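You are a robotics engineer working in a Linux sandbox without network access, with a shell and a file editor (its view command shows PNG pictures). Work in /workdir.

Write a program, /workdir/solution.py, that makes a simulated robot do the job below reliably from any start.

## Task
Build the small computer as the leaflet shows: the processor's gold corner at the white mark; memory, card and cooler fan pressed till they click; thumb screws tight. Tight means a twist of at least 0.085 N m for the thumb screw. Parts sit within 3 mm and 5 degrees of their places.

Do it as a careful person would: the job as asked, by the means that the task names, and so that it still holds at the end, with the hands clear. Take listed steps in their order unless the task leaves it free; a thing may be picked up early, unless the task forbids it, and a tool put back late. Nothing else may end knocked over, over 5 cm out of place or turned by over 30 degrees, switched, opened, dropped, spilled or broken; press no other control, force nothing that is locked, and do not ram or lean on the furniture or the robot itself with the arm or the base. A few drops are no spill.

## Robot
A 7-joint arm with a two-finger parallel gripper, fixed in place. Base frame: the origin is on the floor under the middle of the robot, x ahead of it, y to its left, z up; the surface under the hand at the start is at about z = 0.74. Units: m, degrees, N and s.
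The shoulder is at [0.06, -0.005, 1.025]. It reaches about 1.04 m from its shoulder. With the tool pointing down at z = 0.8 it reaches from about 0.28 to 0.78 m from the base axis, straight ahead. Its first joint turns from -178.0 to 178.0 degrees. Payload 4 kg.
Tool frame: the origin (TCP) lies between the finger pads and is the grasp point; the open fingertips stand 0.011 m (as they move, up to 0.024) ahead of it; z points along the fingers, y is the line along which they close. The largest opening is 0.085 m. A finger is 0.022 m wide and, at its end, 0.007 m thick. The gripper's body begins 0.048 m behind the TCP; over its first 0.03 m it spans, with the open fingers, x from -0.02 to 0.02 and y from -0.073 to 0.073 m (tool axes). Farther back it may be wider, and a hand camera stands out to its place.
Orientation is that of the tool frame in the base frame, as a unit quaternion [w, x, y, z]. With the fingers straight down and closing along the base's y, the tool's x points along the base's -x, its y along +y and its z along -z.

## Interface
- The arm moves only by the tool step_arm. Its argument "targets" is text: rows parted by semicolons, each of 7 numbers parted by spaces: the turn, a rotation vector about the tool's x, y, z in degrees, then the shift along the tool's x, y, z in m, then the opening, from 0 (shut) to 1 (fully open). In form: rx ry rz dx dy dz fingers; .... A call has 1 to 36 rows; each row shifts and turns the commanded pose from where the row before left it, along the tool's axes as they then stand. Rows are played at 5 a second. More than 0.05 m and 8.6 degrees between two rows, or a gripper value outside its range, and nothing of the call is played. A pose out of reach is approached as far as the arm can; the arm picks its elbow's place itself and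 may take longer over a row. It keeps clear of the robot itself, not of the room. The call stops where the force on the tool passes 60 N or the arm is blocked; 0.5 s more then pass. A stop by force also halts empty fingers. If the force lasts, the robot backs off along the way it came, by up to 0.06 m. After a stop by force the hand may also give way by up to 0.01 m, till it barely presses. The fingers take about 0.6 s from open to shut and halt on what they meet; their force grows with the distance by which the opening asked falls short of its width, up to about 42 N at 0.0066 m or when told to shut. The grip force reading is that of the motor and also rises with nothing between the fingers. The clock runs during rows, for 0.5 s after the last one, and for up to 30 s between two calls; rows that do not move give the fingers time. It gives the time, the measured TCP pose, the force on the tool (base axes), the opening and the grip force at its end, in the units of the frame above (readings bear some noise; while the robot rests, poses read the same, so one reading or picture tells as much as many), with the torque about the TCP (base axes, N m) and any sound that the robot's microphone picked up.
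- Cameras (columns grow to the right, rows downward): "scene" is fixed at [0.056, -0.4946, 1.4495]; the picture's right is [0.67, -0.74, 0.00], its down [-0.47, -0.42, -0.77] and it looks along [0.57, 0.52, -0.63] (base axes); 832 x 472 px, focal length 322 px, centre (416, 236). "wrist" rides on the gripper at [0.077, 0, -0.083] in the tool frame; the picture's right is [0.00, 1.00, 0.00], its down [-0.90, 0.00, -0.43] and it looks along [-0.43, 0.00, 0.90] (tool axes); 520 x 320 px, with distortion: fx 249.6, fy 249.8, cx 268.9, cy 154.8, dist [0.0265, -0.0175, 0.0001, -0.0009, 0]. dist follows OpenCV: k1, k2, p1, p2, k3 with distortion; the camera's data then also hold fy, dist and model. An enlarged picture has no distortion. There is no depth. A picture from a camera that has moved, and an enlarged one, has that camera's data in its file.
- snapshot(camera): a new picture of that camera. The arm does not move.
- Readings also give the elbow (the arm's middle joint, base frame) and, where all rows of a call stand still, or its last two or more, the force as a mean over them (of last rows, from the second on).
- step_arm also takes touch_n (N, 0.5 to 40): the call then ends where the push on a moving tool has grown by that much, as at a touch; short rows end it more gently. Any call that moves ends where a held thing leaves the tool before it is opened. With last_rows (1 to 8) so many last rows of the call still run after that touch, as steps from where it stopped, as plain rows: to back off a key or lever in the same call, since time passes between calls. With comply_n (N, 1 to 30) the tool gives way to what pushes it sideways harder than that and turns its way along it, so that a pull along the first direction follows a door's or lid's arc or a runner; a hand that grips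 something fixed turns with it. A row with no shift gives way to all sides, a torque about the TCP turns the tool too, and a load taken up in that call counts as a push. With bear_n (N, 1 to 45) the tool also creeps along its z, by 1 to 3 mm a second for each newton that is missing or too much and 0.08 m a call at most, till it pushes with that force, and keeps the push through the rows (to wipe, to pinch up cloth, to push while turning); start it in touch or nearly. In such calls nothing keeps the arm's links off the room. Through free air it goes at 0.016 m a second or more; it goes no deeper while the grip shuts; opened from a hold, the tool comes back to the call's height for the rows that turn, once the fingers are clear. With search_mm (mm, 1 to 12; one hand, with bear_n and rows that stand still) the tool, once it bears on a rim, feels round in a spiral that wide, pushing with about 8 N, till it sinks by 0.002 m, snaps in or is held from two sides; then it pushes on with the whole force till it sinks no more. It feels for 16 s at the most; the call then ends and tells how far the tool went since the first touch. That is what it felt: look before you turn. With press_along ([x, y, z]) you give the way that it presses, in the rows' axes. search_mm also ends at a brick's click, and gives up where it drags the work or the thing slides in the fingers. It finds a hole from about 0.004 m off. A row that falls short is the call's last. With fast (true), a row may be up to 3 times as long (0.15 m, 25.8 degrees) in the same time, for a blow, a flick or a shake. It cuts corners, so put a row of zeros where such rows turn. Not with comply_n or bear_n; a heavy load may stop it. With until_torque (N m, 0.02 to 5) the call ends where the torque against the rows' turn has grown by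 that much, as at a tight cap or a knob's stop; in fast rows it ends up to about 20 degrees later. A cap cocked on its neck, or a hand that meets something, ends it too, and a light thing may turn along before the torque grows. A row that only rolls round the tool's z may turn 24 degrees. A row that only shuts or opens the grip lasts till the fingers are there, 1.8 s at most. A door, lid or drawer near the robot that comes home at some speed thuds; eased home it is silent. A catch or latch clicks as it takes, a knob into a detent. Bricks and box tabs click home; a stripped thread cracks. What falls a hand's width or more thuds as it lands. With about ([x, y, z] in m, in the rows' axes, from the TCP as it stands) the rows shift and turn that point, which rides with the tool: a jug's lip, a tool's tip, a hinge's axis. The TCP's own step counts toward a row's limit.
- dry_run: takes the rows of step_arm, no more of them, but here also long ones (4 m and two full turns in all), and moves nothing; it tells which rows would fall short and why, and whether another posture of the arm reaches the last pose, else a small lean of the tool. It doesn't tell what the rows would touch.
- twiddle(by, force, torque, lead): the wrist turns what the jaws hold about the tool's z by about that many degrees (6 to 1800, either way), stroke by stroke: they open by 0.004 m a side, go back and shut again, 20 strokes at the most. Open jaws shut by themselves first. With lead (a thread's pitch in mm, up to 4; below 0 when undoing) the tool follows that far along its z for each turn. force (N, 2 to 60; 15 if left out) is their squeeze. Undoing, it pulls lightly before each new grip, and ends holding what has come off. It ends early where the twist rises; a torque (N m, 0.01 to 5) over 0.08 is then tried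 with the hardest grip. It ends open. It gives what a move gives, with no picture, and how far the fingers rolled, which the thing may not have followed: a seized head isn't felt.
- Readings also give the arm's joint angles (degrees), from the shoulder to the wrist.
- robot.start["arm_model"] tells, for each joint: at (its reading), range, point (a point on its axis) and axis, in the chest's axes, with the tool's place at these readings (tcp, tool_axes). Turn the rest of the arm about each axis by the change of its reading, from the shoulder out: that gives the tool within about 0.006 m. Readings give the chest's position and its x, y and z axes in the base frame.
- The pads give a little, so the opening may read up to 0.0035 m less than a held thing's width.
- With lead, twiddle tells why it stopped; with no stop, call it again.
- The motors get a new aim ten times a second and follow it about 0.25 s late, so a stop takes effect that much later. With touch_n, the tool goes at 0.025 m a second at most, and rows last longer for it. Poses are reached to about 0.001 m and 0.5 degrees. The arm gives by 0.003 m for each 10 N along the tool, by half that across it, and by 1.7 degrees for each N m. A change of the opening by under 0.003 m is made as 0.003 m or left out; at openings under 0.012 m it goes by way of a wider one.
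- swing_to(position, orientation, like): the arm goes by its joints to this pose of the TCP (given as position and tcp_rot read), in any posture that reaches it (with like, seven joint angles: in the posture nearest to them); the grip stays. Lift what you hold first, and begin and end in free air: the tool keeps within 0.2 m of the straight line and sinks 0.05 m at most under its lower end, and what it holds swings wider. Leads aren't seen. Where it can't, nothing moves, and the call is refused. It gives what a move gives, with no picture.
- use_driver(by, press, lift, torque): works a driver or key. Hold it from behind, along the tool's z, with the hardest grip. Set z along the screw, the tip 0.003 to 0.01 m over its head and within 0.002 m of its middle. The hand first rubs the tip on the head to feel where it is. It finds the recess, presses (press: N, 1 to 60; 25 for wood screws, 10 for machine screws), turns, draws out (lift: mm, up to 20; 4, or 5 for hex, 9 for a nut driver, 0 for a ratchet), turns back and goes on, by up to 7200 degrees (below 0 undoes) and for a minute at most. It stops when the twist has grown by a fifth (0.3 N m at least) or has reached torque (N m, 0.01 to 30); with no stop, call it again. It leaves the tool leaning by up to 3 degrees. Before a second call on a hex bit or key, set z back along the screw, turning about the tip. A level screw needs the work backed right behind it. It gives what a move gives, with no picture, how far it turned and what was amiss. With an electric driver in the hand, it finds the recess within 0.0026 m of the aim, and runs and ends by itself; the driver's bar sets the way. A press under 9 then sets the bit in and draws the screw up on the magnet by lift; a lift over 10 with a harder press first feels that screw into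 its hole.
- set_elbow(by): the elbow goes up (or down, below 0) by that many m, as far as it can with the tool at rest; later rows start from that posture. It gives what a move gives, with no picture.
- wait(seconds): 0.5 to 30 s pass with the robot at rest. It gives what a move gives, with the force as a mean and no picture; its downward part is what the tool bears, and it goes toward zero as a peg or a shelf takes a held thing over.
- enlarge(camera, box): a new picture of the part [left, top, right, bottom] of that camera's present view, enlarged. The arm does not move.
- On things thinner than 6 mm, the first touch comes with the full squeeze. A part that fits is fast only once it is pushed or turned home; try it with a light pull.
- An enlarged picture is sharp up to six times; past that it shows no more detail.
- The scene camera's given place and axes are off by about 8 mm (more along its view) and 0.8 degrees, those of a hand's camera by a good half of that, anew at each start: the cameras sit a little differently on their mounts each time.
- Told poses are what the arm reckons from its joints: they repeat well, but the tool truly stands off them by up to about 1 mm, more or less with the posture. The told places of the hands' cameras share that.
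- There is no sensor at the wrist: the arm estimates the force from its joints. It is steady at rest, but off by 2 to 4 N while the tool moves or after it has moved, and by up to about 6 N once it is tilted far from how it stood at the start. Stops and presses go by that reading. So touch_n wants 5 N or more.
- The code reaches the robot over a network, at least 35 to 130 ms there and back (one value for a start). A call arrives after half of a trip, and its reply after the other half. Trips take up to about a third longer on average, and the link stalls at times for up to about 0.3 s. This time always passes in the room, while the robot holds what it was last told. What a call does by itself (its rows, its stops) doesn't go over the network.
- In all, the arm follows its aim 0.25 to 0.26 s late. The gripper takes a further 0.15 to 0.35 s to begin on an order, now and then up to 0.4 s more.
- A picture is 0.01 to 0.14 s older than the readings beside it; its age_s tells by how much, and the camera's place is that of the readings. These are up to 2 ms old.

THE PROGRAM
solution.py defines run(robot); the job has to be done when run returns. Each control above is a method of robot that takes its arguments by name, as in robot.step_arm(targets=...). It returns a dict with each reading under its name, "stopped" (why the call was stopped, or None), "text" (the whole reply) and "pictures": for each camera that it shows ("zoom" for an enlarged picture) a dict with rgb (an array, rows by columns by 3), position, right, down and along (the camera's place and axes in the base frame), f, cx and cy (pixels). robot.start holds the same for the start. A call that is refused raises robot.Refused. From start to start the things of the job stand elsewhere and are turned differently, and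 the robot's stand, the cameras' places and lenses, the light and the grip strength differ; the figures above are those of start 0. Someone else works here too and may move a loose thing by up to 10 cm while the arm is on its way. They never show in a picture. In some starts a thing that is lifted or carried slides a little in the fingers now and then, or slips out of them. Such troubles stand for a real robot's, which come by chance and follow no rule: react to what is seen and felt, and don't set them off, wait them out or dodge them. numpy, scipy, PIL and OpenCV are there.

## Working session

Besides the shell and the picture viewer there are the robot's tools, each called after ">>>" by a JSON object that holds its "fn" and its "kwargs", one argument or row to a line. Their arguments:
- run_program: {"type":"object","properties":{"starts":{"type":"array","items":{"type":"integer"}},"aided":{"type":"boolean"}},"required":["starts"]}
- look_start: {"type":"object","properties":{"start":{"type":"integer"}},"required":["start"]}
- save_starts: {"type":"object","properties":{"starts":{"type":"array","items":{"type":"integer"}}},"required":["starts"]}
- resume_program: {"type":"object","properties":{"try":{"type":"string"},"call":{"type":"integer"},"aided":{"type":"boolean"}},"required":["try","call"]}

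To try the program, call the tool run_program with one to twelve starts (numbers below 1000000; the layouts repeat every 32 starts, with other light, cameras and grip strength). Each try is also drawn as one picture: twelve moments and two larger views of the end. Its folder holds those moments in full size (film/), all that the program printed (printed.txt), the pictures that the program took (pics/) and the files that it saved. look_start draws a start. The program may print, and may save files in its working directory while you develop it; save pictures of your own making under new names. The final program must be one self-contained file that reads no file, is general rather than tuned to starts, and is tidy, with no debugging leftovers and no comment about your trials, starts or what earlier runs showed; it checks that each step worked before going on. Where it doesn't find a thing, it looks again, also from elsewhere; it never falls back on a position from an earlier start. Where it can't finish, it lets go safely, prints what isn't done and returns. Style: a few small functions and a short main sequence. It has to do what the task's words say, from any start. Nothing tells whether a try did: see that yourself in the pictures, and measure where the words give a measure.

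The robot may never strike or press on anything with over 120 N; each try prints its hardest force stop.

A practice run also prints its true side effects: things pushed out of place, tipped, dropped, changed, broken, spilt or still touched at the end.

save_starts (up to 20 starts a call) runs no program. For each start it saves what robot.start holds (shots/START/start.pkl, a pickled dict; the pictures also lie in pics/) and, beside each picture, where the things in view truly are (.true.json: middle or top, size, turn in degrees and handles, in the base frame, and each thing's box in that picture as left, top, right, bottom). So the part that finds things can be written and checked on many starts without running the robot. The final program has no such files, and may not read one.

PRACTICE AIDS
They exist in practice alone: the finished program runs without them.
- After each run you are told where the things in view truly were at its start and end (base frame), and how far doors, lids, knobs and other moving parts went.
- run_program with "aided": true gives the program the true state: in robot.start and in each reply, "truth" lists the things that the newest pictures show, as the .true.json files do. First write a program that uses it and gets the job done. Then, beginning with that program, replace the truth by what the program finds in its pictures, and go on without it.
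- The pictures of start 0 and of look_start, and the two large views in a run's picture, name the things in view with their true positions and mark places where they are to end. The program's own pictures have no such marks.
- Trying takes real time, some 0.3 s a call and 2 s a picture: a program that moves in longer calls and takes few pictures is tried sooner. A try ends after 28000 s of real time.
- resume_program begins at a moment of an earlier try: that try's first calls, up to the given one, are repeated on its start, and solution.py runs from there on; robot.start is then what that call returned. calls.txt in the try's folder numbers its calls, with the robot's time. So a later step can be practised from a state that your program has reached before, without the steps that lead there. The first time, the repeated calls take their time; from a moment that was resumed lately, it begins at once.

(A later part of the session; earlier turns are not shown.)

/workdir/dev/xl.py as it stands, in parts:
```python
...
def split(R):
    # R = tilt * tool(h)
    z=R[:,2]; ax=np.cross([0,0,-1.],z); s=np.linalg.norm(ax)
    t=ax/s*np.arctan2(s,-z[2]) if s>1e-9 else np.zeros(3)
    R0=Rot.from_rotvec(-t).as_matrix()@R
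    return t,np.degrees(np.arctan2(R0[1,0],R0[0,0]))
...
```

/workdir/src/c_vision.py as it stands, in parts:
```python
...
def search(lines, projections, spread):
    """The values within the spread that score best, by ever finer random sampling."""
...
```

>>> {"fn": "resume_program", "kwargs": {
  "try": "043_start100",
  "call": 92,
  "aided": true
}}

```text
start 100: the program ran to its end; ended at 215 s after 3 calls; force stops 0; side effects: none; picture: runs/044_start100/film.png
truly, at the start (base frame, m): small mainboard middle [0.331, 0.62, 0.768], turned -27.0 degrees; new processor middle [0.298, 0.346, 0.756], turned -68.0 degrees; small heatsink middle [0.219, 0.46, 0.757], turned 14.0 degrees; slim power unit middle [0.713, 0.279, 0.761], turned -45.0 degrees; twin drive cage middle [0.78, 0.214, 0.763], turned -64.0 degrees; small hard drive middle [0.818, 0.109, 0.78], turned -77.0 degrees; small hard drive middle [0.826, 0.076, 0.78], turned -77.0 degrees; white case fan middle [0.724, 0.011, 0.77], turned 121.0 degrees; thumb screw middle [0.378, 0.293, 0.763], turned -48.0 degrees; thumb screw middle [0.406, 0.262, 0.763], turned -48.0 degrees; thumb screw middle [0.435, 0.231, 0.763], turned -48.0 degrees; cooler fan middle [0.155, 0.556, 0.747], turned -159.0 degrees; blue memory module middle [0.592, 0.045, 0.76], turned -24.0 degrees; blue memory module middle [0.604, 0.074, 0.76], turned -24.0 degrees; network card middle [0.475, 0.127, 0.769], turned -70.0 degrees; screw stand middle [0.406, 0.262, 0.748], turned -48.0 degrees
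truly, at the end (base frame, m): small mainboard middle [0.462, 0.427, 0.77], turned -45.0 degrees; new processor middle [0.298, 0.346, 0.756], turned -68.0 degrees; small heatsink middle [0.219, 0.46, 0.757], turned 14.0 degrees; slim power unit middle [0.713, 0.279, 0.761], turned -45.0 degrees; twin drive cage middle [0.78, 0.214, 0.763], turned -64.0 degrees; small hard drive middle [0.818, 0.109, 0.78], turned -77.0 degrees; small hard drive middle [0.826, 0.076, 0.78], turned -77.0 degrees; white case fan middle [0.724, 0.011, 0.77], turned 121.0 degrees; thumb screw middle [0.353, 0.426, 0.768], turned -79.0 degrees; thumb screw middle [0.406, 0.262, 0.763], turned -48.0 degrees; thumb screw middle [0.435, 0.231, 0.763], turned -48.0 degrees; cooler fan middle [0.155, 0.556, 0.747], turned -159.0 degrees; blue memory module middle [0.592, 0.045, 0.76], turned -24.0 degrees; blue memory module middle [0.604, 0.074, 0.76], turned -24.0 degrees; network card middle [0.475, 0.127, 0.769], turned -70.0 degrees; processor rest middle [0.298, 0.346, 0.747], turned -68.0 degrees
time: 211.3
position: [0.3537, 0.4255, 0.8057]
tcp_rot: [-0.003, 0.997, 0.077, -0.006]
wrist_force: [0.7, -1.3, 0.3]
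mean force: [0.6, -1.49, 1.49]
moment: [0.09, 0.11, -0.02]
gripper_width: 0.0
grasp_force: 38.6
joint angles: [55.8, 43.3, 1.7, 89.9, -2.7, 47.0, -43.8]
elbow: [0.227, 0.2359, 1.331]
chest position: [-0.0, -0.0001, 1.0249]
chest axes: [[1.0, 0.0, 0.0], [0.0, 1.0, 0.0], [0.0, 0.0, 1.0]]
fingers rolled: 742.0
strokes: 6
stopped: the grip shut on nothing
white case fan [0.724, 0.011, 0.77] 121.0 0
thumb screw [0.353, 0.426, 0.768] -79.0 0
thumb screw [0.406, 0.262, 0.763] -48.0 0
thumb screw [0.435, 0.231, 0.763] -48.0 0
time: 213.4
position: [0.3537, 0.4255, 0.8057]
tcp_rot: [-0.003, 0.997, 0.077, -0.006]
wrist_force: [0.7, -1.4, 0.1]
mean force: [0.67, -1.43, 0.1]
moment: [0.08, 0.11, -0.03]
gripper_width: 0.0
grasp_force: 39.3
joint angles: [55.8, 43.3, 1.7, 89.9, -2.7, 47.0, -43.8]
elbow: [0.227, 0.2359, 1.331]
chest position: [-0.0, -0.0001, 1.0249]
chest axes: [[1.0, 0.0, 0.0], [0.0, 1.0, 0.0], [0.0, 0.0, 1.0]]
fingers rolled: 0.0
strokes: 0
stopped: the jaws are shut, and hold nothing
time: 215.4
position: [0.3537, 0.4255, 0.8057]
tcp_rot: [-0.003, 0.997, 0.077, -0.006]
wrist_force: [0.7, -1.4, 0.1]
mean force: [0.67, -1.43, 0.05]
moment: [0.08, 0.11, -0.02]
gripper_width: 0.0
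grasp_force: 39.8
joint angles: [55.8, 43.3, 1.7, 89.9, -2.7, 47.0, -43.8]
elbow: [0.227, 0.2359, 1.331]
chest position: [-0.0, -0.0001, 1.0249]
chest axes: [[1.0, 0.0, 0.0], [0.0, 1.0, 0.0], [0.0, 0.0, 1.0]]
fingers rolled: 0.0
strokes: 0
stopped: the jaws are shut, and hold nothing
```

```bash
cd /workdir && cat > solution.py <<'EOF'
def run(robot):
    s = robot.start
    print(s["position"], s["wrist_force"], s["gripper_width"], s["stopped"])
    r = robot.snapshot(camera="wrist")
    for t in r.get("truth") or []:
        if "thumb" in t["name"]: print(t["name"], t["centre"], t["yaw"], t["tilt"])
    for k in range(7):
        s = robot.twiddle(by=120, force=15, torque=0.12, lead=1.0)
        print(s["position"], s["wrist_force"], s["gripper_width"], s["stopped"], s["text"].split("\n")[-2:])
EOF
python - <<'EOF'
import cv2,glob,numpy as np
fs=sorted(glob.glob('/workdir/runs/043_start100/pics/*.png'))
print([f.split('/')[-1] for f in fs[40:62]])
EOF
```

```text
['099_zoom.png', '100_zoom.png', '101_zoom.png', '102_zoom.png', '121_zoom.png', '124_zoom.png', '126_zoom.png', '128_zoom.png', '131_zoom.png', '135_zoom.png', '137_zoom.png', '139_zoom.png', '141_zoom.png', '144_zoom.png', '157_zoom.png', '160_zoom.png', '162_zoom.png', '165_zoom.png', '167_zoom.png', '171_zoom.png', '173_zoom.png', '175_zoom.png']
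```

>>> {"fn": "resume_program", "kwargs": {
  "try": "043_start100",
  "call": 91,
  "aided": true
}}

```text
start 100: the program ran to its end; ended at 271 s after 8 calls; force stops 0; side effects: none; picture: runs/045_start100/film.png
truly, at the start (base frame, m): small mainboard middle [0.331, 0.62, 0.768], turned -27.0 degrees; new processor middle [0.298, 0.346, 0.756], turned -68.0 degrees; small heatsink middle [0.219, 0.46, 0.757], turned 14.0 degrees; slim power unit middle [0.713, 0.279, 0.761], turned -45.0 degrees; twin drive cage middle [0.78, 0.214, 0.763], turned -64.0 degrees; small hard drive middle [0.818, 0.109, 0.78], turned -77.0 degrees; small hard drive middle [0.826, 0.076, 0.78], turned -77.0 degrees; white case fan middle [0.724, 0.011, 0.77], turned 121.0 degrees; thumb screw middle [0.378, 0.293, 0.763], turned -48.0 degrees; thumb screw middle [0.406, 0.262, 0.763], turned -48.0 degrees; thumb screw middle [0.435, 0.231, 0.763], turned -48.0 degrees; cooler fan middle [0.155, 0.556, 0.747], turned -159.0 degrees; blue memory module middle [0.592, 0.045, 0.76], turned -24.0 degrees; blue memory module middle [0.604, 0.074, 0.76], turned -24.0 degrees; network card middle [0.475, 0.127, 0.769], turned -70.0 degrees; screw stand middle [0.406, 0.262, 0.748], turned -48.0 degrees
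truly, at the end (base frame, m): small mainboard middle [0.462, 0.427, 0.77], turned -45.0 degrees; new processor middle [0.298, 0.346, 0.756], turned -68.0 degrees; small heatsink middle [0.219, 0.46, 0.757], turned 14.0 degrees; slim power unit middle [0.713, 0.279, 0.761], turned -45.0 degrees; twin drive cage middle [0.78, 0.214, 0.763], turned -64.0 degrees; small hard drive middle [0.818, 0.109, 0.78], turned -77.0 degrees; small hard drive middle [0.826, 0.076, 0.78], turned -77.0 degrees; white case fan middle [0.724, 0.011, 0.77], turned 121.0 degrees; thumb screw middle [0.353, 0.426, 0.768], turned -165.0 degrees; thumb screw middle [0.406, 0.262, 0.763], turned -48.0 degrees; thumb screw middle [0.435, 0.231, 0.763], turned -48.0 degrees; cooler fan middle [0.155, 0.556, 0.747], turned -159.0 degrees; blue memory module middle [0.592, 0.045, 0.76], turned -24.0 degrees; blue memory module middle [0.604, 0.074, 0.76], turned -24.0 degrees; network card middle [0.475, 0.127, 0.769], turned -70.0 degrees; processor rest middle [0.298, 0.346, 0.747], turned -68.0 degrees
[0.3533, 0.4262, 0.7995] [0.4, -0.4, 0.7] 0.0141 None
thumb screw [0.353, 0.426, 0.769] -46.0 0
thumb screw [0.406, 0.262, 0.763] -48.0 0
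thumb screw [0.435, 0.231, 0.763] -48.0 0
[0.3532, 0.4261, 0.799] [1.9, 0.0, 1.0] 0.0211 None ['fingers rolled: 120.0', 'strokes: 2']
[0.3529, 0.426, 0.8001] [1.7, -0.3, -1.7] 0.0211 None ['fingers rolled: 120.0', 'strokes: 2']
[0.3533, 0.4266, 0.8008] [0.9, 0.3, -0.6] 0.0218 None ['fingers rolled: 120.0', 'strokes: 2']
[0.3526, 0.426, 0.8013] [-1.3, -1.2, -0.4] 0.0211 None ['fingers rolled: 120.0', 'strokes: 2']
[0.3531, 0.4263, 0.8017] [-0.2, -0.2, 0.0] 0.0211 None ['fingers rolled: 120.0', 'strokes: 2']
[0.353, 0.4266, 0.8018] [-0.3, 0.9, -1.5] 0.0211 None ['fingers rolled: 120.0', 'strokes: 2']
[0.3519, 0.426, 0.802] [1.7, -0.7, -0.6] 0.0205 None ['fingers rolled: 120.0', 'strokes: 2']
```

```bash
cd /workdir && cat > dev/tw.py <<'EOF'
# drift of the hand during twiddle calls
import glob,sys,re,numpy as np
for d in sorted(g for a in sys.argv[1:] for g in glob.glob('/workdir/runs/%s*'%a)):
    try: L=[l for l in open(d+'/log.txt') if re.match(r'  c\d+ ',l) and 'enlarge' not in l]
    except OSError: continue
    out=[];cur=None
    pos=lambda l: np.array(re.search(r"\[ *(-?[\d.]+) +(-?[\d.]+) +(-?[\d.]+) *\] F",l).groups(),float)
    for a,b in zip(L,L[1:]):
        if 'twiddle' in b:
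            if 'twiddle' not in a: p0=pos(a); out.append('| %.1f:'%p0[2])
            e=pos(b)-p0; out.append('%s/%s %.1f(%.1f)'%(re.search(r'rolled: ([\d]+)',b).group(1),re.search(r'strokes: (\d+)',b).group(1),e[2],np.hypot(*e[:2])))
    print(d[-8:],' '.join(out))
EOF
python dev/tw.py 042 034 031 | cut -c1-250 | head -40
```

```text
_start11 | 799.6: 910/6 -2.4(0.9) 900/6 -3.0(0.9) 361/5 -2.6(0.8) | 799.7: 890/6 -2.0(0.1) 900/6 -4.9(0.2) 380/5 -5.0(0.8) | 800.1: 910/6 -0.2(0.5) 900/6 -2.0(0.2) 322/4 -3.0(0.1)
_start13 | 800.9: 920/6 -1.4(0.9) 900/6 -3.4(0.9) 322/4 -4.2(0.7) | 800.2: 930/6 -1.9(0.9) 900/6 -2.4(0.7) 322/4 -2.7(0.9) | 800.1: 950/6 -2.4(0.3) 900/6 -3.3(0.5) 322/4 -4.0(0.9)
_start14 | 799.8: 930/6 -3.0(0.5) 900/6 -5.8(1.0) 296/4 -4.8(0.4) | 800.3: 910/6 -2.7(0.4) 900/6 -5.2(0.0) 363/5 -6.0(0.5) | 799.5: 930/6 -1.6(0.9) 900/6 -3.8(0.9) 322/4 -4.7(1.1)
_start16 | 800.9: 930/6 -2.0(0.2) 900/6 -3.9(0.4) 322/4 -4.5(0.6) | 800.8: 900/6 -0.8(0.2) 900/6 -2.7(0.3) 361/5 -3.6(0.4) | 800.5: 920/6 -1.1(0.3) 900/6 -2.6(0.4) 322/4 -3.2(0.4)
_start17 | 800.1: 930/6 -0.5(0.3) 900/6 -2.5(0.6) 322/4 -2.7(0.6) | 800.5: 900/6 -2.0(0.2) 900/6 -3.0(0.4) 373/5 -3.2(0.5) | 800.5: 920/6 -0.1(0.7) 900/6 -0.4(0.6) 323/4 -0.6(0.5)
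_start18 | 800.4: 930/6 -1.9(0.6) 900/6 -4.0(0.7) 297/4 -4.5(1.1) | 800.7: 910/6 -2.5(0.2) 890/6 -4.0(0.5) 332/4 -4.1(0.1) | 799.6: 930/6 -1.2(0.5) 900/6 -2.0(0.8) 322/4 -3.2(0.8)
1_start3 | 800.3: 910/6 -2.7(0.4) 900/6 -5.1(0.1) 373/5 -6.3(0.7) | 799.5: 910/6 -2.8(0.7) 900/6 -4.8(0.3) 361/5 -5.4(0.4) | 800.3: 930/6 -1.7(0.1) 900/6 -4.1(0.5) 322/4 -5.3(0.2)
1_start7 | 800.1: 910/6 -1.6(0.6) 900/6 -4.5(0.2) 322/4 -4.5(0.8) | 799.7: 910/6 -0.9(0.4) 890/6 -2.0(0.4) 322/4 -3.7(0.4) | 800.3: 930/6 -1.6(0.4) 900/6 -2.4(0.7) 322/4 -3.8(0.1)
_start32 | 799.9: 940/6 -1.8(0.2) 890/6 -3.5(0.6) 322/4 -4.5(0.4) 2/2 -4.3(1.3) | 799.9: 920/6 -2.0(0.2) 900/6 -2.5(0.4) 322/4 -2.6(0.6) 17/2 -2.4(0.7) | 800.3: 930/6 -1.0(1.5) 900/6 -2.1(1.5) 322/4 -1.9(1.8) 11/2 -1.8(2.0)
_start33 | 800.3: 930/6 -0.7(0.4) 900/6 -1.7(0.2) 322/4 -2.9(0.7) 1/2 -2.9(0.8) | 800.4: 910/6 -1.1(0.5) 890/6 -2.4(0.3) 373/5 -2.7(0.4) 2/2 -2.6(0.6) | 800.5: 930/6 -0.6(1.0) 890/6 -0.9(0.3) 322/4 -1.0(0.8) 2/2 -0.9(0.9)
_start34 | 799.8: 920/6 -2.1(0.4) 900/6 -3.9(1.1) 322/4 -4.1(0.8) 2/2 -4.0(0.8) | 799.9: 920/6 -1.7(0.6) 900/6 -3.1(0.8) 311/4 -3.9(0.2) 11/2 -3.8(0.3) | 800.5: 940/6 -1.7(0.9) 900/6 -3.4(1.0) 322/4 -4.2(1.0) 2/2 -4.1(1.0)
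_start35 | 800.3: 940/6 -0.7(0.8) 900/6 -2.2(0.8) 322/4 -1.7(0.8) 8/2 -1.7(0.4) | 799.8: 920/6 -1.3(0.6) 890/6 -3.2(0.4) 322/4 -3.3(0.3) 2/2 -3.1(0.6) | 799.7: 930/6 -1.8(0.9) 900/6 -4.0(0.4) 322/4 -4.8(1.0) 2/2 -4.6(0.9)
_start36 | 800.8: 910/6 -1.0(0.6) 900/6 -1.3(0.3) 361/5 -2.4(0.5) 2/2 -2.4(0.5) | 799.9: 910/6 -1.4(1.0) 890/6 -3.2(0.8) 373/5 -3.8(0.5) 11/2 -3.8(0.6) | 799.9: 930/6 -0.4(0.1) 900/6 -1.6(0.3) 322/4 -2.6(0.4) 2/2 -2.5(0.4)
_start37 | 800.7: 920/6 -1.1(0.4) 900/6 -2.7(0.1) 322/4 -3.0(0.5) 12/2 -2.9(0.4) | 799.3: 920/6 -1.9(0.3) 890/6 -2.3(0.3) 322/4 -2.1(0.1) 2/2 -1.9(0.1) | 799.6: 940/6 -1.4(0.3) 900/6 -2.4(1.1) 328/4 -3.1(0.9) 2/2 -3.0(1.0)
_start38 | 800.1: 920/6 -1.8(0.3) 900/6 -3.3(0.6) 322/4 -3.4(0.8) 2/2 -3.4(0.7) | 800.3: 920/6 -1.4(1.1) 900/6 -3.3(0.8) 322/4 -4.4(0.4) 20/2 -4.5(0.8) | 800.4: 910/6 -1.4(0.9) 900/6 -2.9(1.2) 322/4 -1.6(1.1) 17/2 -1.6(0.9)
_start39 | 800.5: 910/6 -2.3(0.1) 900/6 -5.2(0.5) 361/5 -5.1(0.5) 2/2 -5.0(0.3) | 800.6: 910/6 -2.2(0.1) 900/6 -3.8(0.4) 363/5 -4.3(0.2) 2/2 -4.2(0.3) | 800.7: 930/6 -1.1(0.9) 900/6 -2.1(0.8) 322/4 -2.2(0.4) 2/2 -2.1(0.3)
_start40 | 799.8: 910/6 -1.9(0.3) 900/6 -4.1(0.4) 322/4 -4.9(0.7) 2/2 -4.7(0.6) | 800.3: 910/6 -2.9(1.0) 890/6 -5.4(0.9) 361/5 -5.5(0.4) 2/2 -5.5(0.5) | 800.4: 930/6 -2.0(0.1) 900/6 -3.4(0.2) 322/4 -4.1(0.4) 2/2 -4.1(0.6)
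_start41 | 800.2: 930/6 -2.7(0.6) 890/6 -4.3(0.3) 331/4 -4.6(0.5) 2/2 -4.7(0.6) | 800.0: 900/6 -1.3(0.6) 890/6 -3.7(0.5) 380/5 -3.6(0.1) 2/2 -3.5(0.1) | 800.1: 920/6 -1.5(0.5) 900/6 -3.1(0.7) 322/4 -3.6(0.6) 2/2 -3.6(0.5)
_start42 | 800.1: 880/6 -1.2(0.9) 900/6 -2.6(1.2) 399/5 -3.6(0.9) 11/2 -3.4(0.7) | 799.9: 880/6 -2.0(0.9) 900/6 -3.5(0.4) 373/5 -3.5(0.4) 13/2 -3.5(0.3) | 799.9: 900/6 -1.0(0.7) 900/6 -1.3(0.4) 385/6 -1.3(0.4) 2/2 -1.2(0.5)
_start43 | 800.3: 910/6 -0.6(0.9) 900/6 -2.0(0.6) 373/5 -2.3(0.6) 2/2 -2.3(0.6) | 799.6: 890/6 -1.2(0.7) 900/6 -3.4(0.4) 380/5 -3.2(0.4) 1/2 -3.1(0.0) | 800.2: 911/7 -0.7(0.5) 900/6 -2.4(0.7) 322/4 -3.0(1.2) 2/2 -2.9(1.2)
start108 | 799.4: 930/6 -1.1(0.4) 900/6 -2.6(0.3) 322/4 -3.2(0.4) 2/2 -3.0(0.4) | 800.1: 900/6 -1.9(0.2) 900/6 -3.4(0.7) 363/5 -3.4(0.2) 11/2 -3.3(0.5) | 800.6: 920/6 -2.2(1.1) 900/6 -2.5(1.0) 322/4 -2.6(1.2) 2/2 -2.6(1.2)
start109 | 800.7: 920/6 -1.8(0.4) 900/6 -4.0(0.5) 322/4 -4.8(0.9) 18/2 -4.7(0.9) | 800.3: 930/6 -1.1(0.8) 900/6 -2.6(1.1) 322/4 -3.1(0.3) 2/2 -3.1(0.2) | 800.6: 950/6 -1.7(0.3) 900/6 -2.3(0.6) 322/4 -2.8(0.4) 2/2 -2.8(0.4)
start110 | 800.2: 930/6 -1.8(0.4) 900/6 -3.6(0.2) 322/4 -4.9(0.3) 17/2 -5.0(0.5) | 799.9: 910/6 -2.2(0.4) 900/6 -4.2(0.5) 351/5 -3.6(0.6) 2/2 -3.6(0.7) | 800.5: 930/6 -0.9(1.8) 900/6 -2.0(1.4) 322/4 -2.5(1.1) 2/2 -2.4(1.0)
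start111 | 800.3: 900/6 -1.6(0.4) 900/6 -3.3(0.3) 373/5 -4.2(0.4) 9/2 -4.1(0.7) | 800.2: 910/6 -2.5(0.1) 900/6 -4.6(1.0) 322/4 -5.3(0.1) 2/2 -5.2(0.1) | 800.8: 930/6 -0.5(0.2) 900/6 -1.1(0.3) 322/4 -2.5(0.1) 2/2 -2.5(0.2)
start112 | 799.8: 930/6 -2.1(0.3) 900/6 -3.1(0.4) 322/4 -3.6(0.4) 2/2 -3.5(0.4) | 800.2: 900/6 -1.7(0.4) 900/6 -2.8(0.7) 373/5 -3.1(0.4) 2/2 -3.1(0.6) | 800.6: 920/6 -0.5(0.2) 900/6 -1.4(1.0) 322/4 -1.5(0.0) 2/2 -1.3(0.1)
start113 | 800.7: 930/6 -2.1(0.4) 900/6 -3.5(0.6) 322/4 -3.9(0.2) 2/2 -3.8(0.5) | 800.5: 900/6 -3.1(0.4) 900/6 -4.4(0.5) 373/5 -4.8(0.2) 2/2 -4.7(0.4) | 800.5: 920/6 -0.7(0.6) 900/6 -3.0(0.5) 322/4 -3.3(1.6) 2/2 -3.3(1.6)
start114 | 800.6: 930/6 -1.5(0.6) 900/6 -2.6(0.4) 322/4 -2.8(0.6) 2/2 -2.6(0.6) | 799.5: 910/6 -1.8(0.6) 900/6 -3.4(0.6) 327/4 -5.4(0.5) 2/2 -4.9(0.5) | 800.7: 930/6 -0.7(0.3) 900/6 -1.9(0.2) 322/4 -2.7(0.2) 2/2 -2.7(0.2)
start115 | 800.1: 930/6 -1.5(0.1) 900/6 -3.0(0.5) 322/4 -3.6(0.5) 2/2 -3.5(0.5) | 800.3: 900/6 -1.2(0.4) 900/6 -2.2(0.7) 361/5 -3.5(0.6) 2/2 -3.5(0.8) | 800.1: 920/6 -1.4(1.0) 900/6 -1.8(0.4) 322/4 -1.4(0.7) 2/2 -1.3(0.7)
_start96 | 800.6: 910/6 -1.8(0.2) 890/6 -3.1(0.4) 373/5 -3.3(0.5) 2/2 -3.3(0.3) | 799.7: 920/6 -2.2(0.8) 900/6 -3.9(0.8) 322/4 -5.1(0.7) 2/2 -5.2(0.4) | 800.8: 930/6 -1.4(1.1) 900/6 -2.6(1.5) 322/4 -2.6(1.0) 2/2 -2.7(1.1)
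_start97 | 800.9: 930/6 -1.5(0.5) 900/6 -3.7(0.6) 322/4 -4.3(0.5) 2/2 -4.2(0.5) | 800.0: 910/6 -1.6(0.2) 890/6 -3.0(0.4) 321/4 -3.9(0.2) 2/2 -3.9(0.3) | 800.4: 930/6 -1.5(1.0) 900/6 -2.5(0.7) 312/4 -1.5(1.2) 2/2 -1.4(1.3)
_start98 | 800.3: 920/6 -1.0(0.5) 900/6 -2.8(0.5) 322/4 -3.5(0.3) 2/2 -3.6(0.2) | 800.0: 920/6 -1.8(0.8) 890/6 -4.5(0.9) 322/4 -4.3(0.9) 2/2 -4.1(0.8) | 801.1: 940/6 -1.4(0.4) 900/6 -1.8(0.5) 312/4 -2.0(0.9) 2/2 -2.1(1.1)
_start99 | 800.2: 940/6 -1.1(0.5) 900/6 -3.3(0.3) 322/4 -4.5(0.1) 2/2 -4.6(0.1) | 799.9: 910/6 -3.0(0.9) 900/6 -4.9(0.4) 322/4 -5.0(0.2) 2/2 -4.9(0.2) | 801.2: 930/6 -2.3(0.8) 900/6 -5.1(0.5) 322/4 -4.9(0.4) 2/2 -4.9(0.3)
```

```bash
cd /workdir; cat src/e_motion.py | cut -c1-190
```

```text
# ---------------------------------------------------------------- the arm

FULL_OPENING, UPPER_ARM, FOREARM, WRIST_TO_TCP = 85.3, 420.8, 314.4, 309.5
CAMERA_TILT = 25.4
STILL = np.zeros(6)


class Trouble(Exception):
    """A step did not work."""


class Slipped(Trouble):
    """The part has left the fingers."""


class Refusal(Trouble):
    """The robot does not take an order."""


def hand_pose(point, heading, pitch=0.0):
    """The tool pointing down, its camera towards the heading, pitched about the closing line."""
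    return frame(*point, rz=heading) @ frame(rx=180) @ frame(ry=pitch)


def heading_of(tool):
    return np.degrees(np.arctan2(tool[..., 1, 0] + tool[..., 0, 1], tool[..., 0, 0] - tool[..., 1, 1]))


def lean_of(tool):
    return np.degrees(np.arctan2(norm(tool[..., :2, 2], axis=-1), -tool[..., 2, 2]))


def pose_terms(tool):
    """The tool's position, the level rotation vector by which it leans, and its heading without that lean."""
    axis = np.cross([0, 0, -1], tool[:3, 2])
    return np.r_[tool[:3, 3], axis / (norm(axis) + 1e-12) * lean_of(tool), heading_of(tool)]


def wrist_of(tool):
    return tool[..., :3, 3] - WRIST_TO_TCP * tool[..., :3, 2]


def wrist_roll(tool):
    """About the angle of the last joint in this pose, with the elbow up."""
    return wrapped(heading_of(tool) - bearing(wrist_of(tool)))


def reachable(tool):
    """Whether the arm takes this pose with the elbow up and some room left in its joints."""
    wrist = wrist_of(tool) - SHOULDER
    span, out = norm(wrist, axis=-1), norm(wrist[..., :2], axis=-1)
    slope = np.arctan2(wrist[..., 2], out) - np.arccos(
        np.clip((span ** 2 + FOREARM ** 2 - UPPER_ARM ** 2) / (2 * span * FOREARM), -1, 1))
    bend = np.cos(slope) * (wrist[..., :2] * tool[..., :2, 2]).sum(-1) / out + np.sin(slope) * tool[..., 2, 2]
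    return (span > 248) & (span < UPPER_ARM + FOREARM - 8) & (out > 110) & (bend > np.cos(np.radians(110)))


class Arm:
    """Moves the tool, takes pictures and keeps the latest readings."""

    def __init__(self, robot):
        self.robot, self.opening, self.clicked = robot, FULL_OPENING, False
        self.read(robot.start)
        self.lens = robot.start["pictures"]["wrist"]
        self.camera, self.mount = inv(self.tool) @ camera_pose(self.lens), frame()

    def read(self, reply):
        self.stopped, self.joints = reply["stopped"], reply["joint angles"]
        self.tool = frame(*1000 * np.array(reply["position"]))
        self.tool[:3, :3] = Rotation.from_quat(np.roll(reply["tcp_rot"], -1)).as_matrix()
        self.width, self.squeeze = 1000 * reply["gripper_width"], reply["grasp_force"]
        self.elbow = 1000 * np.array(reply["elbow"])
        self.force = np.array(reply.get("mean force", reply["wrist_force"]), float)
        self.clicked |= any(sound in str(reply.get("heard")) for sound in ("click", "snap"))
        if self.stopped and "left the tool" in self.stopped:
            raise Slipped("it slipped out of the fingers")

    def call(self, control, **arguments):
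        try:
            self.read(getattr(self.robot, control)(**arguments))
        except self.robot.Refused as refusal:
            raise Refusal("the robot refused: %s" % refusal) from refusal

    def play(self, steps, **options):
        """Plays steps, each the six offsets in the tool's frame, until one stops."""
        rows = [" ".join("%.6f" % value for value in (*step[3:], *step[:3] / 1000, min(self.opening / FULL_OPENING, 1)))
                for step in steps]
        for first in range(0, len(rows), 36):
            self.call("step_arm", targets=";".join(rows[first:first + 36]), **options)
            if self.stopped:
                return

    def path(self, goals, pace=36.0):
        """The poses on the way from goal to goal, turning so that the last joint stays within its range."""
        poses, roll = [self.tool], self.joints[6] + wrapped(wrist_roll(self.tool) - self.joints[6])
        for goal in goals:
            start = pose_terms(poses[-1])
            change = pose_terms(goal) - start
            swing = wrapped(bearing(wrist_of(goal)) - bearing(wrist_of(poses[-1])))
            change[6] = wrist_roll(goal) - roll + swing if abs(wrapped(change[6])) > 15 else wrapped(change[6])
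            roll += change[6] - swing
            count = int(np.ceil(max(norm(change[:3]) / pace, (norm(change[3:6]) + abs(change[6])) / 6.5, 0.1)))
            share = np.arange(1, count + 1) / count
            poses += [frame(*terms[:6]) @ hand_pose([0, 0, 0], terms[6])
                      for terms in start + np.outer(share - 0.04 * np.sin(2 * np.pi * share), change)]
        return poses

    def go(self, *goals, pace=36.0, rest=2, **options):
        poses = self.path(goals, pace)
        self.play([offsets(inv(a) @ b) for a, b in zip(poses, poses[1:])] + [STILL] * rest, **options)

    def is_at(self, goal):
        error = offsets(inv(self.tool) @ goal)
        return not self.stopped and norm(error[:3]) < 8 and norm(error[3:]) < 6

    def move(self, *goals, **options):
        """Goes through free air."""
        self.go(*goals, **options)
        if not self.is_at(goals[-1]):
            raise Trouble("the arm did not get where it should")

    def align(self, goal):
        """Goes through free air and takes out most of what the joints' friction leaves over."""
        unloaded = self.force
        self.move(goal, pace=12.0)
        for _ in range(4):
            error = offsets(inv(self.tool) @ goal)
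            if (np.abs(error) < 0.5).all() or norm(self.force - unloaded) > 12:
                return
            self.move(self.tool @ frame(*0.6 * error))

    def shift(self, vector, pace, rest=1, **options):
        """Shifts the commanded pose by a vector in the base frame."""
        count = int(np.ceil(norm(vector) / pace + 1e-6))
        self.play([np.r_[self.tool[:3, :3].T @ vector / count, 0, 0, 0]] * count + [STILL] * rest, **options)

    def is_caught(self):
        """Tries whether what the fingers hold is kept from moving along their closing line."""
        across = self.tool[:3, 1]
        self.shift(3 * across, 1.5, rest=3)
        start = self.tool
        self.shift(-6 * across, 1.5, rest=3)
        travel = (start - self.tool)[:3, 3] @ across
        self.shift(3 * across, 1.5, rest=2)
        note("travel", travel)  #D
        return travel < 3.8

    def press(self, push, unloaded, point, target):
        """Presses with a growing force till a click or the push is reached, then lets up.

        The point, given in the tool's frame, is kept over the target, from which the arm's give would drive it outward.
        """
        aim, outward = self.tool[:3, 3], frame(rz=bearing(target))[:3, 0]
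        for _ in range(16):
            load = self.force - unloaded
            if self.clicked or load[2] > push - 2 or moved(self.tool, point)[2] < target[2] - 4:
                break
            deeper = 0.45 * min(push - load[2], 5 + load[2] / 3, 9)
            sideways = (0.6 * (target - moved(self.tool, point)) + 0.15 * load) * [1, 1, 0] - 0.12 * deeper * outward
            self.shift(sideways - [0, 0, deeper], 1.2, rest=3)
            aim = aim + sideways - [0, 0, deeper]
            note("      p", (moved(self.tool, point) - target) @ frame(rz=bearing(target))[:3, :3], (self.force - unloaded) @ frame(rz=bearing(target))[:3, :3])  #D
            if self.stopped:
                return
        self.shift(self.tool[:3, 3] - aim, 5.0, rest=3)

    def grip(self, opening):
        self.opening = opening
        self.play([STILL] * 3)

    def raise_elbow(self):
        """Puts the elbow up again if it has wandered to the side."""
        sideways = frame(rz=bearing(wrist_of(self.tool)))[:3, 1]
        if abs((self.elbow - SHOULDER) @ sideways) > 110:
            self.call("set_elbow", by=0.2)

    def swing(self, goal):
        """Goes by the joints to the goal, and arrives with the elbow up."""
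        quaternion = np.roll(Rotation.from_matrix(goal[:3, :3]).as_quat(), 1)
        self.call("swing_to", position=(goal[:3, 3] / 1000).tolist(), orientation=quaternion.tolist(),
                  like=[float(bearing(goal[:3, 3])), 20, 0, 80, 0, 80, float(wrist_roll(goal))])

    def look(self, points=None, margin=8.0):
        """A picture of the hand camera, enlarged on the points if there are any."""
        size = np.array(self.lens["rgb"].shape[1::-1])
        low, high = np.zeros(2), size
        if points is not None:
            seen = moved(inv(self.tool @ self.camera @ self.mount), points)
            pixels = [self.lens["cx"], self.lens["cy"]] + self.lens["f"] * seen[:, :2] / np.maximum(seen[:, 2:], 1)
            low, high = np.clip([pixels.min(0) - margin, pixels.max(0) + margin], 0, size)
        half = max(*(high - low) / size, 0.17) * size / 2
        middle = np.clip((low + high) / 2, half, size - half)
        reply = self.robot.enlarge(camera="wrist", box=[int(round(v)) for v in (*middle - half, *middle + half)])
        picture = Picture(reply["pictures"]["zoom"], self.mount)
        self.tool = picture.told @ inv(self.camera)
        picture.blockers = [(hand(self.width - 1.2), self.tool)]
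        return picture
```

```bash
cd /workdir && cat src/h_plan.py | cut -c1-190
```

```text
# ---------------------------------------------------------------- planning a move

Holds = namedtuple("Holds", "tools points widths depths slacks costs")
Plan = namedtuple("Plan", "cost step hold width depth slack opening")
REGRASP_COST, RUN_IN = 12.0, 25.0


def face_holds(handle, face, half):
    """The holds from over one face of a handle, as (tool, point held, width, depth, area of the pad that bears)."""
    pad = np.array([(x, 0, -z) for x in np.arange(-10.5, 11) for z in np.arange(0.25, 37, 0.5) if abs(x) - z < 8.6])
    reach = 10 * int(max(half[0] - 8, 0) / 10)
    for depth, pitch in product([depth for depth in handle.depths if depth <= max(2 * half[2], 6)], np.arange(-60, 61, 7.5)):
        tip = hand_pose([0, 0, 0], 0, pitch)
        tip = raised(tip, -depth - moved(tip, [(x, 0, z) for x, z in PAD])[:, 2].min())
        x, _, z = moved(tip, pad).T
        x, tool = x[(z < 0) & (z > -2 * half[2])], face @ tip @ frame(z=-fingertip(2 * half[1]))
        for slide in range(-reach, reach + 1, 10):
            slid = tool.copy()
            slid[:3, 3] += (slide - x.mean()) * face[:3, 0]
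            yield slid, moved(face, [slide, 0, -depth / 2]), 2 * half[1], depth, (abs(x - x.mean() + slide) < half[0]).sum() / 2


@lru_cache(None)
def holds_of(name):
    """All ways to hold a part that keep the fingers off the rest of it, in the part's frame."""
    kind, found = KINDS[name], []
    for handle, axes in product(kind.handles, Rotation.create_group("O").as_matrix()):
        across, bounds = "xyz"[np.abs(axes[:, 1]).argmax()], np.reshape(handle.bounds, (3, 2))
        if across not in handle.across:
            continue
        half = np.abs(axes.T @ np.ptp(bounds, axis=1)) / 2
        face = frame(*bounds.mean(1) + half[2] * axes[:, 2])
        face[:3, :3] = axes
        fingers = np.r_[edge_points(pads(2 * half[1] + 1), 1.0), edge_points(gripper(2 * half[1] + 1)[:-1], 4.0)]
        proud = [solid for solid in kind.solids if np.abs(corners([solid], inv(face))[:, 1]).max() > half[1] + 0.5]
        for tool, point, width, depth, area in face_holds(handle, face, half):
            if not proud or distance(moved(tool, fingers), proud) > 0.05:
                cost = 80 / np.sqrt(area) + 2 * handle.across.index(across)
                found += [(turn @ tool, moved(turn, point), width, depth, 0, cost) for turn in turns_of(name)]
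    return Holds(*map(np.array, zip(*found)))


def rough_holds(name, pose, count):
    """Holds on any two opposite spots of a part in this pose. By their slack it turns as the fingers close."""
    solids, aspects, random, found = KINDS[name].solids, aspects_of(name), np.random.default_rng(), []
    spots, normals = (np.swapaxes(field[:, :, :12], 1, 2).reshape(-1, 3) for field in (aspects.spots, aspects.normals))
    behind = (spots * normals).sum(1)[:, None] - normals @ spots.T
    opposite = (normals @ normals.T < -0.95) & (behind > 0) & (cdist(spots, spots) ** 2 - behind ** 2 < 6)
    spots, normals = moved(pose, spots + middle_of(solids)), normals @ pose[:3, :3].T
    skin = np.r_[spots, moved(pose, edge_points(solids, 2.0))]
    picks = random.choice(np.argwhere(opposite & (abs(normals[:, 2]) < 0.9)), count)
    for pair, normal in zip(spots[picks], normals[picks[:, 0]]):
        x, y, z = pair[0] - pair[1]
        heading, roll = np.degrees([np.arctan2(-x, y), np.arctan2(z, np.hypot(x, y)) * min(random.uniform(0, 1.5), 1)])
        tip = (hand_pose(pair.mean(0), heading + random.laplace(0, 5)) @ frame(rx=roll + random.laplace(0, 3))
               @ frame(ry=random.normal(0, 30)) @ frame(random.uniform(-9, 9), 0, 1 + random.exponential(5)))
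        ends, points = moved(inv(tip), pair), moved(inv(tip), skin)
        margin, between = min(11 - abs(ends[:, 0]).max(), -ends[:, 2].max()), points[(abs(points[:, 0]) < 12) & (points[:, 2] < 1)]
        if margin > 1 and between[:, 2].min() > -37 and np.ptp(between[:, 1]) < min(np.ptp(ends[:, 1]) + 9, FULL_OPENING - 6):
            width, slack = np.ptp(between[:, 1]), np.ptp(between[:, 1]) - np.ptp(ends[:, 1])
            tool = inv(pose) @ tip @ frame(0, between[:, 1].min() + width / 2, -fingertip(width))
            cost = 8 + slack + 16 / margin + 100 * (1 - (normal @ tip[:3, 1]) ** 2)
            depth = pair[:, 2].max() - moved(tip, [(x, 0, z) for x, z in PAD])[:, 2].min()
            found.append((tool, moved(inv(pose), pair.mean(0)), width, depth, slack + 0.1, cost))
    return Holds(*map(np.array, zip(*found))) if found else holds_of(name)


def strain(name, holds, pose, steepest=62):
    """What each hold costs with the part in this pose; endless where the arm or the table rule it out."""
    costs = np.full(len(holds.costs), np.inf)
    some = np.flatnonzero(holds.tools[:, :3, 2] @ pose[2, :3] < -np.cos(np.radians(steepest)))
    tools = pose @ holds.tools[some]
    lean, roll = lean_of(tools), wrist_roll(tools)
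    lowest = np.c_[pad_points(tools, holds.widths[some])[..., 2], tools[:, 2, :3] @ corners(CAMERAS).T + tools[:, 2, 3:]].min(1)
    possible = (abs(roll) < 165 - 0.8 * lean) & (lowest > TABLE_Z + 0.1)
    possible &= reachable(tools) & reachable(raised(tools @ frame(z=-RUN_IN), 90))
    lever = norm((holds.points[some] - middle_of(KINDS[name].solids)) @ pose[:2, :3].T, axis=1)
    costs[some[possible]] = (lean / 16 + 1.5 * (lean / 45) ** 4 + (lever / 21) ** 2 + (roll / 130) ** 4)[possible]
    return costs


@lru_cache(None)
def hand_shape(width):
    return CAMERAS + hand(width), edge_points(CAMERAS + hand(width)), corners(CAMERAS + gripper(width))


def clearance(width, tool, solids):
    """The gap between the hand, at this opening, and the solids. Only the pads may come near the table."""
    own, edges, body = hand_shape(round(2 * width) / 2)
    spine = moved(tool, [[0, 0, z] for z in (0, -80, -160, -280)])
    near = [solid for solid in solids if (spine @ solid.normals.T - solid.limits).max(1).min() < 120] or solids
    return min(distance(moved(tool, edges), near), distance(corners(near, inv(tool)), own), moved(tool, body)[:, 2].min() - TABLE_Z)


def obstacles(bench, lot, seat):
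    """All solids that the hand must keep off while it moves the part in this seat."""
    things = [*bench.things(but=lot), (lot.solids(but=seat), lot.pose), (SURROUNDINGS, bench.case)]
    return [solid for thing in things for solid in placed(*thing)]


def rest_step(lot, seat):
    """The step that puts a part down in this seat."""
    sunk = max(extent(lot.stand)[1, 2] - extent(lot.kind.solids, seat)[0, 2], 0) if lot.stand else 0
    return Step(lot.name, lot, seat, sunk + 1, 0.6 * sunk if sunk > 2 else 10)


def on_table(step):
    return isinstance(step.host, Lot) and not step.host.stand


def free_spots(bench, radius, near, count=2):
    """Places on the table, well within reach, where a part has room all round."""
    spots = moved(bench.case, [(x, y, TABLE_Z - FLOOR_Z) for x in range(-440, 481, 20) for y in range(-180, 181, 20)])
    outlines = [footprint(*thing) for thing in bench.things()]
    room = np.array([min(-cv2.pointPolygonTest(line, spot[:2].tolist(), True) for line in outlines) for spot in spots]) - radius
    inside = moved(inv(bench.case), spots)[:, 1] - extent(TABLE_TOP)[0, 1] - radius
    merit = np.minimum(room, 70) + np.minimum(inside, 80) / 2
    merit -= abs(norm((spots - SHOULDER)[:, :2], axis=1) - 480) / 3 + norm(spots - near, axis=1) / 15
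    merit[(room < 10) | (inside < 25)] = -np.inf
    for _ in range(count):
        if merit.max() > -np.inf:
            best = spots[merit.argmax()]
            merit[norm(spots - best, axis=1) < 150] = -np.inf
            yield best


def rests(bench, name, origin, leaving):
    """The steps that would put a part down for another hold: in the vacant slots of its stand, or on the table."""
    kind, steps = KINDS[name], []
    for lot in bench.lots:
        if lot.name == name and lot.stand and lot.pose is not None:
            taken = [extent(kind.solids, seat).mean(0) for seat in lot.seats if seat is not leaving]
            for seat, slot in product(kind.seats, kind.slots):
                if all(norm((middle - seat[:3, 3])[:2]) > 15 for middle in taken):
                    steps += [rest_step(lot, frame(*seat[:3, 3]) @ frame(rz=turn) @ frame(*-seat[:3, 3]) @ seat @ slot)
                              for turn in (0, 180)]
    for spot in free_spots(bench, norm(np.ptp(extent(kind.solids), axis=0)) / 2, origin.pose[:3, 3]):
        for side, yaw in product(kind.sides, range(0, 360, 45)):
            steps.append(rest_step(Lot(name, frame(*spot, rz=bearing(spot) + yaw), []), lying(name, side)))
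    return steps


def onward_costs(bench, step, lot, seat, moves):
    """The steps that could take a part on, each with the cost of the way from there to its goal."""
    goals = [step._replace(place=step.place @ turn) for turn in turns_of(step.name)]
    targets, holds = goals + rests(bench, step.name, lot, seat), holds_of(step.name)
    strains = np.array([strain(step.name, holds, bench.goal(target), 1 if target.fastening == "screw" else 62) for target in targets])
    onward = np.r_[np.zeros(len(goals)), np.full(len(targets) - len(goals), np.inf)]
    for _ in range(4):
        by_hold = (strains + onward[:, None]).min(0) + holds.costs
        onward[len(goals):] = REGRASP_COST * (1 + moves) + (strains[len(goals):] + by_hold).min(1)
    return targets, onward, strains


def repeat_costs(bench, tools):
    """What keeps the hand from taking hold again in a pose that has failed more than once."""
    failures = sum((norm((tools - failed)[:, :3, 3], axis=1) < 20) & (norm((tools - failed)[:, :3, :3], axis=(1, 2)) < 0.6)
                   for failed in bench.failed_holds)
    return 8 * np.maximum(failures - 1, 0)


def best_plan(bench, pose, solids, holds, targets, costs):
    """The plainest of the holds and targets, with the costs given for each pair, that leaves the hand room at both ends."""
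    name, best = targets[0].name, Plan(np.inf, *[None] * 6)
    costs = costs + holds.costs + strain(name, holds, pose) + repeat_costs(bench, pose @ holds.tools)
    order = np.argsort(costs.min(0))[:np.isfinite(costs).any(0).sum()]
    near = [solid for solid in solids if distance(moved(pose, edge_points(KINDS[name].solids)), [solid]) < 20]
    tips = pad_points(pose @ holds.tools[order], holds.widths[order] + 3)
    order = order[np.broadcast_to(distance(tips, near), order.shape) > 0.3]
    for k in order[np.unique(np.geomspace(1, len(order) + 1, 1500).astype(int))[:-1] - 1]:
        width = holds.widths[k]
        if costs[:, k].min() >= best.cost:
            break
        room = clearance(width, pose @ holds.tools[k], solids)
        for spare, enough in ((12, 2), (5, 1), (3, 0.3)) * int(room > 0.3):
            opening = np.clip(width + spare, 13, FULL_OPENING)
            gap = min(room, clearance(opening, pose @ holds.tools[k], solids))
            if gap > enough:
                break
        else:
            continue
        for t in np.argsort(costs[:, k])[:20]:
            cost = costs[t, k] + 30 / spare ** 2 + 2 * max(3 - gap, 0)
            if cost >= best.cost:
                break
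            there = clearance(max(width + 4, 13), bench.goal(targets[t]) @ holds.tools[k], solids)
            cost += 2 * max(1.5 - there, 0)
            if there > -1.2 and cost < best.cost:
                best = Plan(cost, targets[t], holds.tools[k], width, holds.depths[k], holds.slacks[k], opening)
    return best


def plan_move(bench, step, lot, seat, moves):
    """How to hold a part and where to take it. One that lies awkwardly is taken anyhow and laid on the table."""
    name, pose, solids = step.name, lot.pose @ seat, obstacles(bench, lot, seat)
    targets, onward, strains = onward_costs(bench, step, lot, seat, moves)
    plans = [best_plan(bench, pose, solids, holds_of(name), targets, strains + onward[:, None])]
    spots = [(target._replace(place=raised(target.place, 10)), cost) for target, cost in zip(targets, onward) if on_table(target)]
    spots += [(target._replace(place=raised(lying(name, frame(*-pose[:3, 3]) @ pose), 10)), 200) for target, _ in spots[::5]]
    for count in (8000, 60000) if lot.loose and spots else ():
        holds = rough_holds(name, pose, count)
        costs = np.array([strain(name, holds, bench.goal(target)) + cost for target, cost in spots])
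        plans.append(best_plan(bench, pose, solids, holds, [target for target, _ in spots], costs))
        if any(plan.step for plan in plans):
            break
    return min(plans, key=lambda plan: plan.cost)


def plan_drag(bench, lot, seat):
    """For a part that the fingers cannot get round: the shut tool on its top, and the shift that gives it most room."""
    solids, pose, around = lot.kind.solids, lot.pose @ seat, obstacles(bench, lot, seat)
    low, high = extent(solids, pose)
    spot = np.r_[(low + high)[:2] / 2, high[2]]
    tool = max((hand_pose(spot, bearing(spot) + turn, pitch) @ frame(z=-fingertip(0))
                for turn in range(-90, 91, 15) for pitch in (0, 15, 30)),
               key=lambda tool: (reachable(raised(tool, 90)), min(clearance(0, tool, around), 10) - lean_of(tool) / 5))
    walls = [solid for solid in around if extent([solid])[1, 2] > low[2] + 2]
    points, rooms = moved(pose, edge_points(solids, 8.0))[:, None], {}
    for way in range(0, 360, 10):
        for shift in np.outer(range(10, 151, 10), frame(rz=way)[:3, 0]):
            gaps, end = distance(points + shift, walls), frame(*shift) @ tool
            near_edge = moved(inv(bench.case), spot + shift)[1] < extent(TABLE_TOP)[0, 1] + 70
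            if gaps.min() < -1 or near_edge or not reachable(end) or clearance(0, end, around) < 1:
                break
            rooms[tuple(shift)] = np.sqrt(np.clip(gaps, 0, 30)).mean()
    if not rooms:
        raise Trouble("there is no way to take hold of it")
    return tool, np.array(max(rooms, key=rooms.get))


def plan_rest(bench, step, lot, seat, hold):
    """The step that puts down a part which was taken with this hold and does not go into its place."""
    targets, onward, strains = onward_costs(bench, step, lot, seat, 0)
    allowed = (holds_of(step.name).tools == hold).all((1, 2)) & (onward[:, None] > 0)
    plan = best_plan(bench, lot.pose @ seat, obstacles(bench, lot, seat), holds_of(step.name), targets,
                     np.where(allowed, strains + onward[:, None], np.inf))
    return plan.step or rest_step(lot, seat)
```

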